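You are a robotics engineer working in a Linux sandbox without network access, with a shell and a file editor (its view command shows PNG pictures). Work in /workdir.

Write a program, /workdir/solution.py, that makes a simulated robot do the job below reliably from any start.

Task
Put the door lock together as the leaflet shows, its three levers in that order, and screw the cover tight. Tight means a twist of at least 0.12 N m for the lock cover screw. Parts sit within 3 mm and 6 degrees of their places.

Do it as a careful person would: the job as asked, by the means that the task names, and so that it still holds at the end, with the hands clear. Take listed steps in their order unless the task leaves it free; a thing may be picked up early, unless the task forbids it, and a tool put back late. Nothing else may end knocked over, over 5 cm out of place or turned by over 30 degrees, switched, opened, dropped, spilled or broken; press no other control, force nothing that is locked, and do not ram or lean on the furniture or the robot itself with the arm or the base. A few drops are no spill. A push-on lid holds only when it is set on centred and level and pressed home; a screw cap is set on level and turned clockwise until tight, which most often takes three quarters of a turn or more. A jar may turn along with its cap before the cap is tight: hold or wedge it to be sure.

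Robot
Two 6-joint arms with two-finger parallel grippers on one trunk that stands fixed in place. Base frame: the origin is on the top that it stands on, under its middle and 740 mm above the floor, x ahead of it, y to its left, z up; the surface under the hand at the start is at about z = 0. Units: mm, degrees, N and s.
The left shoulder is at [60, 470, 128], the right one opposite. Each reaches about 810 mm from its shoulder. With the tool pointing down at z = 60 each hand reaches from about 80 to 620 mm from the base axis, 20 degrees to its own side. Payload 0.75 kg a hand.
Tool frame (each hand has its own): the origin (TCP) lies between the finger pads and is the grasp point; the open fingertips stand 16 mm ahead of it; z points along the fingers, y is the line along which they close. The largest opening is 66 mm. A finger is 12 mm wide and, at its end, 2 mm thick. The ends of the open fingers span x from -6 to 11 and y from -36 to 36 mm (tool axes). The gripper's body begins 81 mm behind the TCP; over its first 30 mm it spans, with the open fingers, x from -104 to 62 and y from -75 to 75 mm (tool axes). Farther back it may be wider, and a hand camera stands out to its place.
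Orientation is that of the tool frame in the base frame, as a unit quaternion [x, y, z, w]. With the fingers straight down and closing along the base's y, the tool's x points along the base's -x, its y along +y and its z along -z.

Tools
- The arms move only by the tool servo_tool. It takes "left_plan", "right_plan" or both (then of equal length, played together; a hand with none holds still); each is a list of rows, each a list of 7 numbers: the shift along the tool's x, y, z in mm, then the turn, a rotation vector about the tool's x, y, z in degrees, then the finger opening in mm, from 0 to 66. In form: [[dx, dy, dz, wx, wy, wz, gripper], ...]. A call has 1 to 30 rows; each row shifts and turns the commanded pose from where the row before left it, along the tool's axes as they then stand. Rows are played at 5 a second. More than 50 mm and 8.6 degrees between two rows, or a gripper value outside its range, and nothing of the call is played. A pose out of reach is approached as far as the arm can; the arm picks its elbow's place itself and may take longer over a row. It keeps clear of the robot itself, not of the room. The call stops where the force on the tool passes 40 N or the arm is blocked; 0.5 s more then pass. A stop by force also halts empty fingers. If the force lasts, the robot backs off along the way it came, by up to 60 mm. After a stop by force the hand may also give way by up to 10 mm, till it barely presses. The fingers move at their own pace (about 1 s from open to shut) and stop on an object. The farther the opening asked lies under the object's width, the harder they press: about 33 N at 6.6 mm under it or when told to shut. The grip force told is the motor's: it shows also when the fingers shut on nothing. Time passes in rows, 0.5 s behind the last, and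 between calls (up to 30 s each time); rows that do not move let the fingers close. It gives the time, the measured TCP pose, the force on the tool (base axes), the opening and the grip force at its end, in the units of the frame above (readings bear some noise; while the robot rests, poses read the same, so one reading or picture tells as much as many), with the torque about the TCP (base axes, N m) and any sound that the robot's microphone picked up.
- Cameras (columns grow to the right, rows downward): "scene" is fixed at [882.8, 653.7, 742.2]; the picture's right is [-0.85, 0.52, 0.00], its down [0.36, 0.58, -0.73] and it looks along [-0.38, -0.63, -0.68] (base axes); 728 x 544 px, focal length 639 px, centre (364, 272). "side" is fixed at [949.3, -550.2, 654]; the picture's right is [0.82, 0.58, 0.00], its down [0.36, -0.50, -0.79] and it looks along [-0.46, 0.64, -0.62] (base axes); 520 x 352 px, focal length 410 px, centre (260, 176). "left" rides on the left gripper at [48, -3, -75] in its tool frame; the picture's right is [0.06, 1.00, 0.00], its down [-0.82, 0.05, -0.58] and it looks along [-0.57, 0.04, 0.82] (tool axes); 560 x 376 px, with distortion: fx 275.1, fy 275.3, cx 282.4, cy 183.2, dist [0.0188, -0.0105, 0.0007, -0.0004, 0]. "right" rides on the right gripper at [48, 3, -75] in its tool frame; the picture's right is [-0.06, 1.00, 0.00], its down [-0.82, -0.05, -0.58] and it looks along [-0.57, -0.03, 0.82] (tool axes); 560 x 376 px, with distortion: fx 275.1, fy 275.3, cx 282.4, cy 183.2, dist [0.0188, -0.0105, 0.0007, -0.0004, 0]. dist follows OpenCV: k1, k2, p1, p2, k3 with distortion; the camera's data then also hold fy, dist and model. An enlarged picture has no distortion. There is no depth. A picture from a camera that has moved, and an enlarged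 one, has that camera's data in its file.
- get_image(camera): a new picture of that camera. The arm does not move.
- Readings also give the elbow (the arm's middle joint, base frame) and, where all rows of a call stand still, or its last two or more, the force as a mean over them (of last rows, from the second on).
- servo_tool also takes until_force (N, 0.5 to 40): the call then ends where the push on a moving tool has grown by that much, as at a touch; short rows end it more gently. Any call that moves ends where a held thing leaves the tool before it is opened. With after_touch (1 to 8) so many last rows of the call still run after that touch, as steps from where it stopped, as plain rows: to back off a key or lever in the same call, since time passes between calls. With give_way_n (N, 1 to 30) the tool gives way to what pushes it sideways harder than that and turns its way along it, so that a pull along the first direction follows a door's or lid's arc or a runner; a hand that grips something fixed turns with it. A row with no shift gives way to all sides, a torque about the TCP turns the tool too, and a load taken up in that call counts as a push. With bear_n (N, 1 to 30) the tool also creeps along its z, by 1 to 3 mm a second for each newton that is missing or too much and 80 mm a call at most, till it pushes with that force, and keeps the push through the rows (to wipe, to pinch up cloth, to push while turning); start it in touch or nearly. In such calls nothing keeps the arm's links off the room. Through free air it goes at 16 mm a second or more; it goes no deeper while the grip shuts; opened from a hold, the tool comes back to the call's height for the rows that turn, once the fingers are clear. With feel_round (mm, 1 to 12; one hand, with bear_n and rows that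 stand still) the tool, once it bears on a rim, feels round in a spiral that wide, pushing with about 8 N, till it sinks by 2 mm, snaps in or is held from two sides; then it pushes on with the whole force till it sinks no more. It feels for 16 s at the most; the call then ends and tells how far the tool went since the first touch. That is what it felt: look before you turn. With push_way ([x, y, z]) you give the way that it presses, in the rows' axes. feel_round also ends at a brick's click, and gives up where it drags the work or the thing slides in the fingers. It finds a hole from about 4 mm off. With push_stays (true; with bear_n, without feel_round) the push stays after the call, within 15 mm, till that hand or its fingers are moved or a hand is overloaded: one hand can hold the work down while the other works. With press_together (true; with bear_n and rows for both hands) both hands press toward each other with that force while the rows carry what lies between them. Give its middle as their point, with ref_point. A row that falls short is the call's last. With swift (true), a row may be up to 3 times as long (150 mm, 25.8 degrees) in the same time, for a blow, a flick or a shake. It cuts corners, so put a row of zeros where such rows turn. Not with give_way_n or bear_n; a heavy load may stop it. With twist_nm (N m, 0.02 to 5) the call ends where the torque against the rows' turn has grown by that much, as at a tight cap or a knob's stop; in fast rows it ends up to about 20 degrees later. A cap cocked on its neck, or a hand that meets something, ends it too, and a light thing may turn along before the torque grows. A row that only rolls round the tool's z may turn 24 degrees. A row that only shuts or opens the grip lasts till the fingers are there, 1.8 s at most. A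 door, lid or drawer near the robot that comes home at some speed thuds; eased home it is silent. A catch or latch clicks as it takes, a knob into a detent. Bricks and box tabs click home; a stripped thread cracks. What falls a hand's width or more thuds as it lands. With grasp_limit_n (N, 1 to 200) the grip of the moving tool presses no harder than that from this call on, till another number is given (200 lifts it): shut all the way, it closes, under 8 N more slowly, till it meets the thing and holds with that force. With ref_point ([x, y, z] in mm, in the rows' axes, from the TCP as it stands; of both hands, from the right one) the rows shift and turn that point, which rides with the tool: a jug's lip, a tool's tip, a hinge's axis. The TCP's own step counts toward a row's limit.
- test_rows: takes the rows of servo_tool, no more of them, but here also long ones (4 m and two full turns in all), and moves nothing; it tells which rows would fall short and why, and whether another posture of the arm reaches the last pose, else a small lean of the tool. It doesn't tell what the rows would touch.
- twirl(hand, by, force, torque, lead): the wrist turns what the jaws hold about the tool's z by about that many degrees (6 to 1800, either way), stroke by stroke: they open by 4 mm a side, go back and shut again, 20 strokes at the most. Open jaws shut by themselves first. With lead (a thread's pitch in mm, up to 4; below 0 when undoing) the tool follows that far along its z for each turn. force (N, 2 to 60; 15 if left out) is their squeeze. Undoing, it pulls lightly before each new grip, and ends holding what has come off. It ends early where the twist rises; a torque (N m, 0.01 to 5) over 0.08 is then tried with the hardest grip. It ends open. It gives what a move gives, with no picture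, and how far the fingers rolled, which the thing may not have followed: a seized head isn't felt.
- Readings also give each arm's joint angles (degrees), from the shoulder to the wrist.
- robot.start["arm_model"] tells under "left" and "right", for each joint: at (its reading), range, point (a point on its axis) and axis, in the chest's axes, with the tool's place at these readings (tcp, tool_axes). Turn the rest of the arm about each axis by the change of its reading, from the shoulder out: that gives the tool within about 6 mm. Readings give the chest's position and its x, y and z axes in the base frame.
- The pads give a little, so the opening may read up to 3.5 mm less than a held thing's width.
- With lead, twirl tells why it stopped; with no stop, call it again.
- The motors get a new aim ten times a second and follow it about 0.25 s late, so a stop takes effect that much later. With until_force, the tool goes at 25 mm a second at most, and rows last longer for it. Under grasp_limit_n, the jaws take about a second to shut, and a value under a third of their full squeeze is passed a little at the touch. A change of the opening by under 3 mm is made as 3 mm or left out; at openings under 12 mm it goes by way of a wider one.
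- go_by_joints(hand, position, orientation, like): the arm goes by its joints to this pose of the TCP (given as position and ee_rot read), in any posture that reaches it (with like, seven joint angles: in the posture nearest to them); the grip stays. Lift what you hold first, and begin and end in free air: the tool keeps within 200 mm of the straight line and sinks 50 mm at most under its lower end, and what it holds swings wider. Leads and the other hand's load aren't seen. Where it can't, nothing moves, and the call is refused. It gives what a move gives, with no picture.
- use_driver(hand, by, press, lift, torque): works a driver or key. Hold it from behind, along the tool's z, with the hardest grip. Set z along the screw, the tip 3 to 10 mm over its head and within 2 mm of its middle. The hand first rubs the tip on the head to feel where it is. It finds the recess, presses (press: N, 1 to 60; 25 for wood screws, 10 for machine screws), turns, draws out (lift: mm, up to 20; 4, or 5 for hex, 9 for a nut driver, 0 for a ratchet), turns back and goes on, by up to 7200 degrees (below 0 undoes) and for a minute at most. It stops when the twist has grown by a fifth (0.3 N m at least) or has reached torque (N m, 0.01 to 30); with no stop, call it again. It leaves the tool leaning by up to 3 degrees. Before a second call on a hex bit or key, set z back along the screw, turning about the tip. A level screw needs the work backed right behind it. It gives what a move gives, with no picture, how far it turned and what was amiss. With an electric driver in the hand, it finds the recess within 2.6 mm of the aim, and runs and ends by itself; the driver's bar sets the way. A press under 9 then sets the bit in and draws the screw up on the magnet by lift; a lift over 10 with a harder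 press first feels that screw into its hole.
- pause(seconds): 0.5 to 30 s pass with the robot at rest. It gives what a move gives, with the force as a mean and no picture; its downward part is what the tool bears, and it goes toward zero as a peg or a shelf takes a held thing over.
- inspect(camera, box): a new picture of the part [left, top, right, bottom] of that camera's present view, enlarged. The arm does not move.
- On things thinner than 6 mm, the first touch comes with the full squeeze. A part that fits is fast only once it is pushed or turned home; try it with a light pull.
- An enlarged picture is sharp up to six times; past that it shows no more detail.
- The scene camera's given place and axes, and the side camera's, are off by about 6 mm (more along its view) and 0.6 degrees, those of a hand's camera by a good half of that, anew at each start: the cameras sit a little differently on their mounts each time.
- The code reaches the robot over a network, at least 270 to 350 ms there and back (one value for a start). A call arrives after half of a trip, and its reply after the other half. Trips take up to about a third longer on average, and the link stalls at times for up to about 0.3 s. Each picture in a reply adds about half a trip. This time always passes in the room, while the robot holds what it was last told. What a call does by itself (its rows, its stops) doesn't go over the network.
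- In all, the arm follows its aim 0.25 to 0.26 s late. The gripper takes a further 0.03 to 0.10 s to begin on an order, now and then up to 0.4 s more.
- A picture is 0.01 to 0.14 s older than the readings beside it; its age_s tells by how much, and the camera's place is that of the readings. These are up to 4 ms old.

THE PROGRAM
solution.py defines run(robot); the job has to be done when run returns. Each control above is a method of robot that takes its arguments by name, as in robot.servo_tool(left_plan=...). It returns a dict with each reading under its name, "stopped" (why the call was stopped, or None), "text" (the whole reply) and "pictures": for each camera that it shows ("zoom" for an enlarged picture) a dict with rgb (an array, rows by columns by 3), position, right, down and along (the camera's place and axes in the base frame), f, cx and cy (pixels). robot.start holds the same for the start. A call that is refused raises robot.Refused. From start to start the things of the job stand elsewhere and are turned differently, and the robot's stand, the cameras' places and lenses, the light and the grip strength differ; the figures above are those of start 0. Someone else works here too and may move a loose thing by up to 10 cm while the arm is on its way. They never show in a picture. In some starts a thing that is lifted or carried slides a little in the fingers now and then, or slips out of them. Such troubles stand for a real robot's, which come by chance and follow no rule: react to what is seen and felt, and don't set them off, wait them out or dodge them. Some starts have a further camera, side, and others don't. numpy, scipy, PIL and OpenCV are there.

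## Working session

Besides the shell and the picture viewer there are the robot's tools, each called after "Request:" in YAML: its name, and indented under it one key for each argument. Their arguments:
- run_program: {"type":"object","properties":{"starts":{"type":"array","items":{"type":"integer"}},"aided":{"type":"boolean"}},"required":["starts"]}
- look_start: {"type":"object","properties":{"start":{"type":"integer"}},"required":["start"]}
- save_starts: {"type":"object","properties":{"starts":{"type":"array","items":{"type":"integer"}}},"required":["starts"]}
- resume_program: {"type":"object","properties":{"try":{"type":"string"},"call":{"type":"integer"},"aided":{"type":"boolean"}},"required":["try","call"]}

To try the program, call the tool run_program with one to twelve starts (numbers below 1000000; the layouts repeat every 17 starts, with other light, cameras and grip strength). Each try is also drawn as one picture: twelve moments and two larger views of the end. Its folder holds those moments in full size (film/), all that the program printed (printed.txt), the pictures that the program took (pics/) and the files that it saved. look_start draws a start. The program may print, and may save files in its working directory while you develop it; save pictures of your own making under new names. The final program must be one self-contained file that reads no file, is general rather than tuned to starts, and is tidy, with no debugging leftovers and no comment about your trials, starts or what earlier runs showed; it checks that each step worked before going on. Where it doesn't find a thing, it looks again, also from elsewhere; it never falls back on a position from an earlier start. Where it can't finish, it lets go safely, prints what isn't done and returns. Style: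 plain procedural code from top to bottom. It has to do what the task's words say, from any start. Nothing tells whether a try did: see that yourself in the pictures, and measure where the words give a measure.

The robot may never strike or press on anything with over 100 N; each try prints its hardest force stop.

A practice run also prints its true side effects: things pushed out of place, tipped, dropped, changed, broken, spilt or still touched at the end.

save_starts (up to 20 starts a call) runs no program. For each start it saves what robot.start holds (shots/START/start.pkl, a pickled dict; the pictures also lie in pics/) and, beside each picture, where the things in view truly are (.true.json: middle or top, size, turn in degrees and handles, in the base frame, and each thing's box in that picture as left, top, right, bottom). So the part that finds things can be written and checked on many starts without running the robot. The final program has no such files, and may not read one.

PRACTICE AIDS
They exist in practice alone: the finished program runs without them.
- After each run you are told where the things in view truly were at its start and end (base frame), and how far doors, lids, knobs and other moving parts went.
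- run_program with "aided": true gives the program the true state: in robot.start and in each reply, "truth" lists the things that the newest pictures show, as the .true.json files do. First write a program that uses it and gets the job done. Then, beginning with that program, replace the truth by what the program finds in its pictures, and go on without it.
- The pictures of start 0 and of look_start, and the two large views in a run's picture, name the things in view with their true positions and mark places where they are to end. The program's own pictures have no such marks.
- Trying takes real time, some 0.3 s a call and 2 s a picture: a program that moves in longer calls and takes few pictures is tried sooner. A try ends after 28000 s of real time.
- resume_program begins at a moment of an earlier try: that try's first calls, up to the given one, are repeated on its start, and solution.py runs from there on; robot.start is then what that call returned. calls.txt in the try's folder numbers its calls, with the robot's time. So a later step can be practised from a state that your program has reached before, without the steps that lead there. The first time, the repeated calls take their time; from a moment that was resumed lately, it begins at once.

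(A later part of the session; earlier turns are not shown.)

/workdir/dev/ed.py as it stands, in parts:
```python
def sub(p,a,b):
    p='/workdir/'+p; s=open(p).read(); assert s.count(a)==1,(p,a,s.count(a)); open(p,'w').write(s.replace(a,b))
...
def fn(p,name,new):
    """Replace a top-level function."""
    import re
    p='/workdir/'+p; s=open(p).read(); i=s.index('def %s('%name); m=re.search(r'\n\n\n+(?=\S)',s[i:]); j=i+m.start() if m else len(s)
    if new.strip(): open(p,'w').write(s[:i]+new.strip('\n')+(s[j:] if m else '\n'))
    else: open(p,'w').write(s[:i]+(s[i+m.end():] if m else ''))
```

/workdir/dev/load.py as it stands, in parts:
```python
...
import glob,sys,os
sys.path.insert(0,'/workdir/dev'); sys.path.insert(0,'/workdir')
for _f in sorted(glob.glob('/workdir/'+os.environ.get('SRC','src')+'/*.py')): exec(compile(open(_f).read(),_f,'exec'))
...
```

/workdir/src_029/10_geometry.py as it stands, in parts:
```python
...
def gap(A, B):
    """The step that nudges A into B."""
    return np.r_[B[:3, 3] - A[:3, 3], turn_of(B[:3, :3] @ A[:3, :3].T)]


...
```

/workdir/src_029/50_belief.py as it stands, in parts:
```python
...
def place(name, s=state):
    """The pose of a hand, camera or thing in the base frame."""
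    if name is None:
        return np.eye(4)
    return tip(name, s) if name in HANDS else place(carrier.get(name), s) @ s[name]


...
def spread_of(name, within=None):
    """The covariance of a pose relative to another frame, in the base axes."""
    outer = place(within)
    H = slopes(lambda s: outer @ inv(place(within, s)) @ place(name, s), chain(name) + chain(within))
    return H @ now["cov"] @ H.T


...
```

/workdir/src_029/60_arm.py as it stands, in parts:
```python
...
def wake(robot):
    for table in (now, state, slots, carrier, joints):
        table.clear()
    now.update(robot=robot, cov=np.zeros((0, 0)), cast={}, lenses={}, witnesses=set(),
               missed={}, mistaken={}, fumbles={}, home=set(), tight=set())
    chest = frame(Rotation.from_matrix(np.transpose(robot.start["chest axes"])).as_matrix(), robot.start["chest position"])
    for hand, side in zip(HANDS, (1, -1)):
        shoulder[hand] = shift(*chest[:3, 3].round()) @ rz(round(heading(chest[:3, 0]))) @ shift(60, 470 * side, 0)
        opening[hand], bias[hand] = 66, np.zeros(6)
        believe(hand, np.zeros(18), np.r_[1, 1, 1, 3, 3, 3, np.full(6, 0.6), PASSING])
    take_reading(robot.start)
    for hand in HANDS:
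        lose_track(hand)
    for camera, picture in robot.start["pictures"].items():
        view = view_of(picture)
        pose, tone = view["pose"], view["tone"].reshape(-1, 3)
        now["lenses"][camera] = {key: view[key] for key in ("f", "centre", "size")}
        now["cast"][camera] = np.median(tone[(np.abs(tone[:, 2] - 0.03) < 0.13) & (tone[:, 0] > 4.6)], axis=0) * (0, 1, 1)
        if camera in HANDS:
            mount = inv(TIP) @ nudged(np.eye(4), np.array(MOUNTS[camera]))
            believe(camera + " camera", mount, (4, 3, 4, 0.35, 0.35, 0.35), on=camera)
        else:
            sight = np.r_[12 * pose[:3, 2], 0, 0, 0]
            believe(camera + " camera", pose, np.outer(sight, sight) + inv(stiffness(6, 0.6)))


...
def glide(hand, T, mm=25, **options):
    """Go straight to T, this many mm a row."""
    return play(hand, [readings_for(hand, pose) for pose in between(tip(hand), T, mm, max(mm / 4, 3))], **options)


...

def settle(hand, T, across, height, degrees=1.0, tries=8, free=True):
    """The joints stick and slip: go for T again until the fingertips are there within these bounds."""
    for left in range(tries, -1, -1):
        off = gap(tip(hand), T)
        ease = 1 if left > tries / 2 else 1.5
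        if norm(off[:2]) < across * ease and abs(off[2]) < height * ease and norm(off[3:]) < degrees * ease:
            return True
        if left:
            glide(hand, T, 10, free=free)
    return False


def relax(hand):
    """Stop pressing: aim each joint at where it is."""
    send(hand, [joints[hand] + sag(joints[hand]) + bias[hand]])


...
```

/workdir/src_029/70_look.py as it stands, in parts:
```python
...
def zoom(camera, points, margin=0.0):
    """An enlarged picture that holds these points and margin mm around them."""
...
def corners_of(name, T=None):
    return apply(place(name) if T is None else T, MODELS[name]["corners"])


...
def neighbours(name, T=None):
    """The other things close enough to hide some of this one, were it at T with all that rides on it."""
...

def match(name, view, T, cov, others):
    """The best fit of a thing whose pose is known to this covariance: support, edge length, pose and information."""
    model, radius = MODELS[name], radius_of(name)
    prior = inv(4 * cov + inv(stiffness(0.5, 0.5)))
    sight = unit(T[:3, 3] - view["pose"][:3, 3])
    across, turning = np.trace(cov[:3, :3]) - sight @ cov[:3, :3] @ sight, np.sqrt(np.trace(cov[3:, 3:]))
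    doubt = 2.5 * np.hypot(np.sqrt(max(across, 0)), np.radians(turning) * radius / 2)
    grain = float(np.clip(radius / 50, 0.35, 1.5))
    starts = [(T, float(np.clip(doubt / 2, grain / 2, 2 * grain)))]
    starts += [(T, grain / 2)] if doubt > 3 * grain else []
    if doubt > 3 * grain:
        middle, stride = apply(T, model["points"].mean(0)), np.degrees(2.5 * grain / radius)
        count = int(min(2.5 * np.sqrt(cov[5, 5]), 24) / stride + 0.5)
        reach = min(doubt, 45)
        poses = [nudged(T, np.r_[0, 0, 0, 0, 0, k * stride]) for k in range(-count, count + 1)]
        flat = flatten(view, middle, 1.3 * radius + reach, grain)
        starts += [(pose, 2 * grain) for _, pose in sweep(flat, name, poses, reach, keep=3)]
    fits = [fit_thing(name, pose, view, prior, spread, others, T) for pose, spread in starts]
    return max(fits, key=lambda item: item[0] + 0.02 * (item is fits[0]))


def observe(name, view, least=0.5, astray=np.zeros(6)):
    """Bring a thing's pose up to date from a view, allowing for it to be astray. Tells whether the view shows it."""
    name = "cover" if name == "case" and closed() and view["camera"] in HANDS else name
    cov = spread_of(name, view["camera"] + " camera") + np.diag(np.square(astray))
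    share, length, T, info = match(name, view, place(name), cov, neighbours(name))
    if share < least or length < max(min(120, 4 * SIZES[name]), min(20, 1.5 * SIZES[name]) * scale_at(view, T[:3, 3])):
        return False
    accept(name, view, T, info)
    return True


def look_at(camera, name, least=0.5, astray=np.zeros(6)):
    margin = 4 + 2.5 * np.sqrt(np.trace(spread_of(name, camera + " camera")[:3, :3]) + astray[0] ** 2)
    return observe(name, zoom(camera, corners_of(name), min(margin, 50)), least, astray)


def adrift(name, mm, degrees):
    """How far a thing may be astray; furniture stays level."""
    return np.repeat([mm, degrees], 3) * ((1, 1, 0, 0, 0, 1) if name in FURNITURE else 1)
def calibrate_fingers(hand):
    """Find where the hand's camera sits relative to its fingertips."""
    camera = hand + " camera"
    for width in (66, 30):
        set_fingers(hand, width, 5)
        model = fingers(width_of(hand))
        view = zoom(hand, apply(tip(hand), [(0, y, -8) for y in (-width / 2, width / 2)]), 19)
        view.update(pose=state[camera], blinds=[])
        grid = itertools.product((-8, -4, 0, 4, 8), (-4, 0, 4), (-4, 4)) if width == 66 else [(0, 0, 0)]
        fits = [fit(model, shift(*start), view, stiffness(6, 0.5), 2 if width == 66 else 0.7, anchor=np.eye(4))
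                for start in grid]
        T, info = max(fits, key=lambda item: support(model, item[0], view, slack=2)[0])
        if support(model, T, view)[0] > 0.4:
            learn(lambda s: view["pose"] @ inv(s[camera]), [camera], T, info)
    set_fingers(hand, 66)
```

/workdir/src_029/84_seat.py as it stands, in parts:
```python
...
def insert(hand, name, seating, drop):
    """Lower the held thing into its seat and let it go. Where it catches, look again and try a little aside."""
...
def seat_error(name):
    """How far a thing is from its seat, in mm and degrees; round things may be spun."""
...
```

```bash
cd /workdir && grep -h "==== END" runs/029_start*/log.txt; cat > /tmp/e1.py <<'E'
import sys; sys.path.insert(0,'/workdir/dev')
from ed import *
# unused helper
fn('src/10_geometry.py','level','')
# A
sub('src/70_look.py','grid = itertools.product((-8, -4, 0, 4, 8), (-4, 0, 4), (-4, 4)) if width == 66 else [(0, 0, 0)]',
    'grid = itertools.product(range(-10, 11, 4), range(-10, 11, 4), range(-12, 13, 6)) if width == 66 else [(0, 0, 0)]')
sub('src/60_arm.py','(4, 3, 4, 0.35, 0.35, 0.35)','(4, 3, 5, 0.35, 0.35, 0.35)')
sub('src/60_arm.py','home=set(), tight=set())','hemmed=set(), home=set(), tight=set())')
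# C
sub('src/70_look.py','''def match(name, view, T, cov, others):
    """The best fit of a thing whose pose is known to this covariance: support, edge length, pose and information."""''',
'''def match(name, view, T, cov, others, guesses):
    """The best fit of a thing whose pose is known to this covariance: support, edge length, pose and information."""''')
sub('src/70_look.py','''    starts += [(T, grain / 2)] if doubt > 3 * grain else []
    if doubt > 3 * grain:
''','''    starts += [(pose, grain) for pose in guesses]
    if doubt > 3 * grain:
        starts.append((T, grain / 2))
''')
sub('src/70_look.py','''    share, length, T, info = match(name, view, place(name), cov, neighbours(name))
''','''    in_seat = name in PLAY and carrier[name] == "case" and view["camera"] in HANDS and seat_error(name)[0] < 9
    guesses = [place("case") @ nearest_seat(name) @ way for way in PLAY[name]] if in_seat else []
    share, length, T, info = match(name, view, place(name), cov, neighbours(name), guesses)
''')
fn('src/70_look.py','look_at','''
def look_at(camera, name, least=0.5, astray=np.zeros(6)):
    """Observe a thing in a new picture; gives the view if it shows the thing."""
    margin = 4 + 2.5 * np.sqrt(np.trace(spread_of(name, camera + " camera")[:3, :3]) + astray[0] ** 2)
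    view = zoom(camera, corners_of(name), min(margin, 50))
    return view if observe(name, view, least, astray) else None
''')
# D
fn('src/60_arm.py','settle','''
def settle(hand, T, across, height, degrees=1.0, tries=8, free=True):
    """The joints stick and slip: go for T again until the fingertips are there within these bounds, or bear on something."""
    unloaded = bias[hand]
    for left in range(tries, -1, -1):
        off = gap(tip(hand), T)
        ease = 1 if left > tries / 2 else 1.5
        if norm(off[:2]) < across * ease and abs(off[2]) < height * ease and norm(off[3:]) < degrees * ease:
            return True
        if left < tries and off[2] < -1.5 and now["reading"][hand + "_contact_force"][2] > 13:
            bias[hand] = unloaded
            break
        if left:
            glide(hand, T, 10, free=free)
    return False
''')
E
python /tmp/e1.py; grep -n "rough_grips\|insist\|look_at(" src/*.py | wc -l; python dev/calls.py 029_start14 1180 1300 left | grep -n "" | tail -5; grep -h "DRIVE" runs/029_start*/log.txt | cut -c1-700 | head -14
```

```text
1672.8 ==== END None real 3067 cpu 239
4473.3 ==== END None real 6248 cpu 1236
1407.5 ==== END None real 2668 cpu 146
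1871.8 ==== END None real 3287 cpu 863
1729.2 ==== END None real 3298 cpu 205
2317.9 ==== END None real 5708 cpu 261
1420.0 ==== END None real 2607 cpu 173
 597.2 ==== END None real 910 cpu 164
1353.0 ==== END None real 2544 cpu 160
 745.5 ==== END None real 1100 cpu 141
4349.6 ==== END None real 5934 cpu 1856
1459.3 ==== END None real 2854 cpu 190
22
48:834 1287.3 servo 15 17.0 [316.8, 8.5, 63.8] F [1.8, -2.9, -0.8] w 16.7 0.2 
49:836 1289.3 servo 2 17.0 [317.3, 9.5, 62.3] F [-1.6, 1.6, 2.5] w 16.7 0.2 
50:837 1291.1 servo 1 0.0 [317.0, 9.6, 62.3] F [-2.7, 3.4, 1.7] w 8.0 27.9 
51:838 1295.0 servo 15 0.0 [316.6, 8.3, 62.3] F [-1.2, -0.9, 2.7] w 8.0 27.4 
52:839 1296.3 servo 1 17.0 [318.4, 8.1, 62.4] F [1.0, -2.7, 3.3] w 16.7 0.1 
1599.6 DRIVE first screw twist 0.33 [(4, 2, -1.0, -3.3, 0.3), (7, -1, -2.3, 1.5, 0.3), (5, -1, 0.5, -0.5, 1.5), (0, -2, -0.6, 2.0, 1.7), (-5, 0, 0.8, -0.5, 1.0), (6, 3, -0.9, 0.4, -0.4), (2, 3, -0.4, -0.1, -1.0), (-5, 7, -0.0, -0.1, -2.7), (-3, 11, 0.1, -0.1, -2.7), (10, 6, 0.4, -0.3, -2.7), (21, 7, 0.5, -0.0, -2.7), (28, 6, 0.6, -0.2, -2.9), (33, 8, 0.7, -0.4, -2.9), (39, 8, 0.6, -0.3, -2.8), (3, -6, 0.4, -0.2, -2.8)] ([369.0, 62.0, 43.0], -22.0, 0) ([372.0, 94.0, 25.0], 89.0, 0)
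1628.8 DRIVE second screw twist 0.26 [(7, 1, -0.8, 0.1, 1.9), (-4, 1, 0.0, 0.5, -0.4), (-3, 5, 0.8, 0.3, -1.2), (4, 8, 1.0, 0.2, -1.9), (3, 10, 1.2, 0.3, -2.1), (17, 9, 1.2, 0.2, -2.2), (21, 8, 1.4, 0.1, -2.2), (27, 7, 1.2, -0.0, -2.3), (26, 6, 1.2, -0.0, -2.2), (40, 5, 1.1, 0.0, -2.3), (-6, -3, 0.9, 0.0, -2.2)] ([385.0, 148.0, 43.0], -13.0, 0) ([372.0, 94.0, 25.0], 89.0, 0)
1329.9 DRIVE first screw twist 0.34 [(-3, 0, -0.2, -2.3, 2.1), (5, 1, 0.3, -0.8, -0.0), (6, 1, 0.7, -0.9, -0.8), (2, 2, 0.7, -0.8, -0.9), (5, 3, 0.7, -0.9, -1.1), (5, 0, 0.5, -0.9, -1.1), (4, 2, 0.5, -0.7, -1.1), (6, 3, 0.4, -0.8, -1.1), (0, 2, -0.5, -0.3, -1.8), (2, 1, -1.1, 0.3, -2.0), (11, 2, -1.2, 0.8, -2.1), (15, 1, -1.3, 1.0, -2.1), (29, -7, -2.0, 2.4, -2.2), (34, -5, -1.8, 3.0, -2.2), (40, -4, -0.8, 2.3, -2.2), (-6, -2, -0.5, 1.6, -2.2)] ([357.0, 29.0, 43.0], 24.0, 0) ([360.0, 61.0, 25.0], 89.0, 0)
1368.2 DRIVE second screw twist 0.36 [(3, 1, 1.1, -0.1, -0.4), (5, 6, 0.7, -0.3, -1.6), (2, 10, 0.7, -0.3, -1.6), (1, 12, 0.7, -0.4, -1.6), (6, 8, 0.8, -0.2, -1.5), (6, 7, 0.6, -0.1, -1.3), (4, 8, 0.8, -0.0, -1.1), (3, 10, 0.7, -0.1, -1.0), (3, 7, 0.8, -0.2, -1.0), (8, 9, 0.0, 0.0, -2.0), (9, 6, 0.1, 0.1, -1.9), (14, 6, 0.1, 0.3, -1.8), (26, 10, 0.1, 0.2, -1.8), (32, 10, 0.2, -0.0, -1.7), (36, 7, 0.3, -0.2, -1.7), (44, 10, 0.3, -0.1, -1.7), (5, -5, 0.3, 0.2, -1.5)] ([372.0, 115.0, 43.0], -163.0, 0) ([360.0, 61.0, 25.0], 89.0, 0)
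1623.2 DRIVE first screw twist 0.33 [(-7, -1, 1.0, 0.1, 2.7), (6, 0, -0.6, -0.6, 0.2), (4, 2, 0.2, -0.4, -0.7), (2, 9, 0.5, 0.6, -1.4), (3, 10, 0.8, 0.5, -1.4), (3, 13, 0.8, 0.6, -1.4), (5, 12, 1.2, 0.4, -1.3), (6, 6, 1.4, -0.0, -1.4), (2, 6, 1.3, -0.2, -2.0), (6, 5, 1.1, -0.5, -2.5), (12, 6, 1.0, -0.7, -2.6), (21, 6, 0.6, -0.7, -2.6), (23, 7, 0.5, -0.3, -2.7), (33, 6, 0.2, -0.3, -2.7), (37, 8, 0.2, -0.1, -2.7), (6, -2, 0.1, -0.1, -2.7)] ([313.0, 12.0, 43.0], -152.0, 0) ([313.0, 44.0, 25.0], 93.0, 0)
1685.6 DRIVE second screw twist 0.32 [(7, 0, -0.1, -0.3, 2.3), (4, 0, 0.2, -0.6, 0.9), (3, -1, 0.1, 0.1, -0.2), (-1, -1, 1.9, -0.0, 0.1), (-2, 1, 1.6, 0.2, -0.6), (-6, 3, 1.3, 0.2, -0.8), (5, 0, 1.2, 0.4, -0.7), (6, -1, 1.1, 0.4, -0.6), (12, 0, 0.1, 1.5, 0.5), (7, -1, -0.0, 1.9, 0.8), (5, -2, -0.4, 2.0, 0.9), (9, -2, -0.9, -0.2, 0.3), (8, -1, -0.9, -0.2, 0.4), (8, -2, -0.7, 0.3, 0.2), (10, -1, 0.4, -0.6, 0.0), (5, -2, -0.2, 0.1, -0.3), (5, -1, 0.5, 0.5, -0.5), (8, 0, 0.5, -0.4, -0.3), (5, 0, -0.1, 0.0, -0.4), (9, 0, 0.1, -0.2, -0.3), (9, 0, 0.5, -0.7, -0.3), (10, 4, 0.6, -0.4, -0.6), (5, 4, 0.3, -0.3, -0.9), (8, 3, 0.3, -0.5, -0.7), (6, 3, 0.1, -0.6, -0.6), (9, 3, 0.0, -0.5, -0.6), (2, 2, -0
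1340.1 DRIVE first screw twist 0.33 [(1, 2, 0.3, 0.8, -0.9), (0, 2, 0.3, -0.3, -1.6), (-1, 9, 0.5, 0.1, -2.2), (2, 10, 0.7, -0.0, -2.2), (12, 5, 0.9, 0.2, -2.3), (17, 11, 0.7, -0.1, -2.3), (23, 6, 0.8, -0.1, -2.4), (33, 8, 0.6, -0.2, -2.4), (39, 10, 0.8, -0.2, -2.5), (5, -4, 0.7, -0.3, -2.5)] ([363.0, 52.0, 43.0], 66.0, 0) ([370.0, 84.0, 25.0], 81.0, 0)
1378.6 DRIVE second screw twist 0.23 [(-2, 2, -0.9, 0.8, 2.1), (-2, 2, -0.6, 0.8, -0.8), (-4, 6, 0.0, 0.1, -1.8), (-7, 10, 0.3, 0.0, -1.9), (-9, 14, 0.2, -0.0, -1.9), (5, 11, 0.4, -0.0, -1.8), (8, 9, 0.4, -0.1, -1.9), (2, 13, 0.8, -0.3, -1.8), (7, 12, 1.0, -0.5, -1.8), (4, 12, 1.1, -0.6, -1.6), (4, 10, 1.4, -0.7, -1.3), (3, 12, 1.3, -0.8, -1.4), (9, 10, 0.9, -1.3, -2.5), (6, 9, 0.5, -1.2, -2.5), (14, 10, 0.6, -1.0, -2.4), (23, 10, 0.3, -0.6, -2.4), (23, 10, -0.1, 0.1, -2.4), (38, 10, -0.0, 0.5, -2.3), (-3, -2, -0.1, 0.6, -2.3)] ([390.0, 135.0, 43.0], -78.0, 0) ([370.0, 84.0, 25.0], 81.0, 0)
1278.2 DRIVE first screw twist 0.27 [(-1, 0, -0.6, 0.5, -1.5), (5, -2, -1.0, 0.6, -1.1), (-1, -1, -1.1, -0.4, -0.6), (5, 3, -1.0, -0.4, -0.6), (2, 6, 0.4, -0.5, -0.9), (3, 7, 1.0, -0.6, -0.9), (3, 4, 2.5, -0.8, -1.0), (7, 9, 2.0, -0.7, -1.4), (3, 10, 2.4, -1.3, -1.4), (2, 7, 2.1, -1.8, -1.3), (2, 7, 0.9, -1.6, -1.2), (0, 7, -0.4, -0.7, -1.6), (10, 3, -1.2, 0.3, -2.3), (16, 3, -1.0, 0.6, -2.2), (20, 1, -1.8, 1.6, -2.6), (24, 2, -1.5, 1.7, -2.5), (27, 3, -1.0, 2.0, -2.3), (38, 4, -0.5, 0.9, -2.3), (1, -4, -0.5, 0.9, -2.2)] ([340.0, 69.0, 43.0], -89.0, 0) ([345.0, 100.0, 25.0], 84.0, 0)
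1310.8 DRIVE second screw twist 0.33 [(6, 0, 0.6, 1.0, 3.4), (2, 1, 1.0, 0.3, -0.2), (2, 5, 0.6, 0.4, -1.1), (-1, 10, 0.6, 0.3, -1.4), (0, 13, 0.6, 0.2, -1.4), (-2, 13, 0.8, 0.1, -1.3), (2, 8, 1.0, 0.2, -2.3), (12, 8, 1.0, -0.1, -2.2), (12, 7, 1.1, 0.0, -2.1), (15, 7, 1.1, 0.0, -1.9), (22, 8, 1.0, -0.3, -1.8), (30, 7, 0.8, -0.4, -1.7), (33, 10, 0.8, -0.3, -1.7), (37, 9, 0.7, -0.4, -1.5), (9, -6, 0.7, -0.3, -1.5)] ([363.0, 153.0, 43.0], -137.0, 0) ([345.0, 100.0, 25.0], 84.0, 0)
1375.6 DRIVE first screw twist 0.32 [(-8, 1, 0.7, -0.0, 1.0), (3, 1, -0.3, 0.3, -0.3), (5, 5, 0.1, -0.1, -0.9), (4, 7, 0.1, -0.1, -0.9), (4, 12, 0.1, -0.3, -1.0), (6, 9, 0.5, -0.4, -1.0), (4, 10, 0.7, -0.4, -0.9), (5, 14, 1.0, -0.6, -1.0), (5, 13, 1.3, -0.8, -1.0), (8, 12, 1.3, -0.9, -0.9), (6, 11, 1.2, -1.1, -0.9), (0, 10, 1.2, -0.9, -0.8), (11, 12, -0.2, 0.3, -2.0), (9, 9, -0.3, 0.6, -2.0), (17, 7, -0.1, 0.7, -1.9), (23, 9, -0.1, 1.1, -1.9), (28, 7, 0.3, 1.4, -1.9), (32, 7, 0.2, 1.1, -1.9), (40, 7, 0.5, 1.3, -1.9), (6, -4, 0.5, 1.2, -1.9)] ([432.0, 88.0, 43.0], 3.0, 0) ([401.0, 98.0, 25.0], 166.0, 0)
1420.0 DRIVE second screw twist 0.30 [(-3, 2, 0.7, 1.1, -1.0), (-1, -2, 0.4, 0.5, -0.6), (-6, 2, 0.4, 0.4, -0.6), (-1, 5, 0.4, 0.4, -0.6), (-2, 10, 0.7, 0.6, -0.7), (6, 9, 1.3, 0.6, -0.9), (7, 7, 2.1, 0.4, -1.1), (5, 6, 2.5, 0.2, -1.4), (3, 7, 2.6, 0.1, -1.7), (10, 4, 2.2, -0.2, -3.1), (10, 3, 1.1, 0.3, -3.1), (19, 4, 1.0, 0.3, -3.1), (25, 3, 0.3, 0.8, -3.3), (30, 3, 0.3, 0.8, -3.4), (37, 5, 0.4, 1.0, -3.5), (6, -2, 0.2, 0.9, -3.5)] ([352.0, 123.0, 43.0], 122.0, 0) ([401.0, 98.0, 25.0], 166.0, 0)
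```

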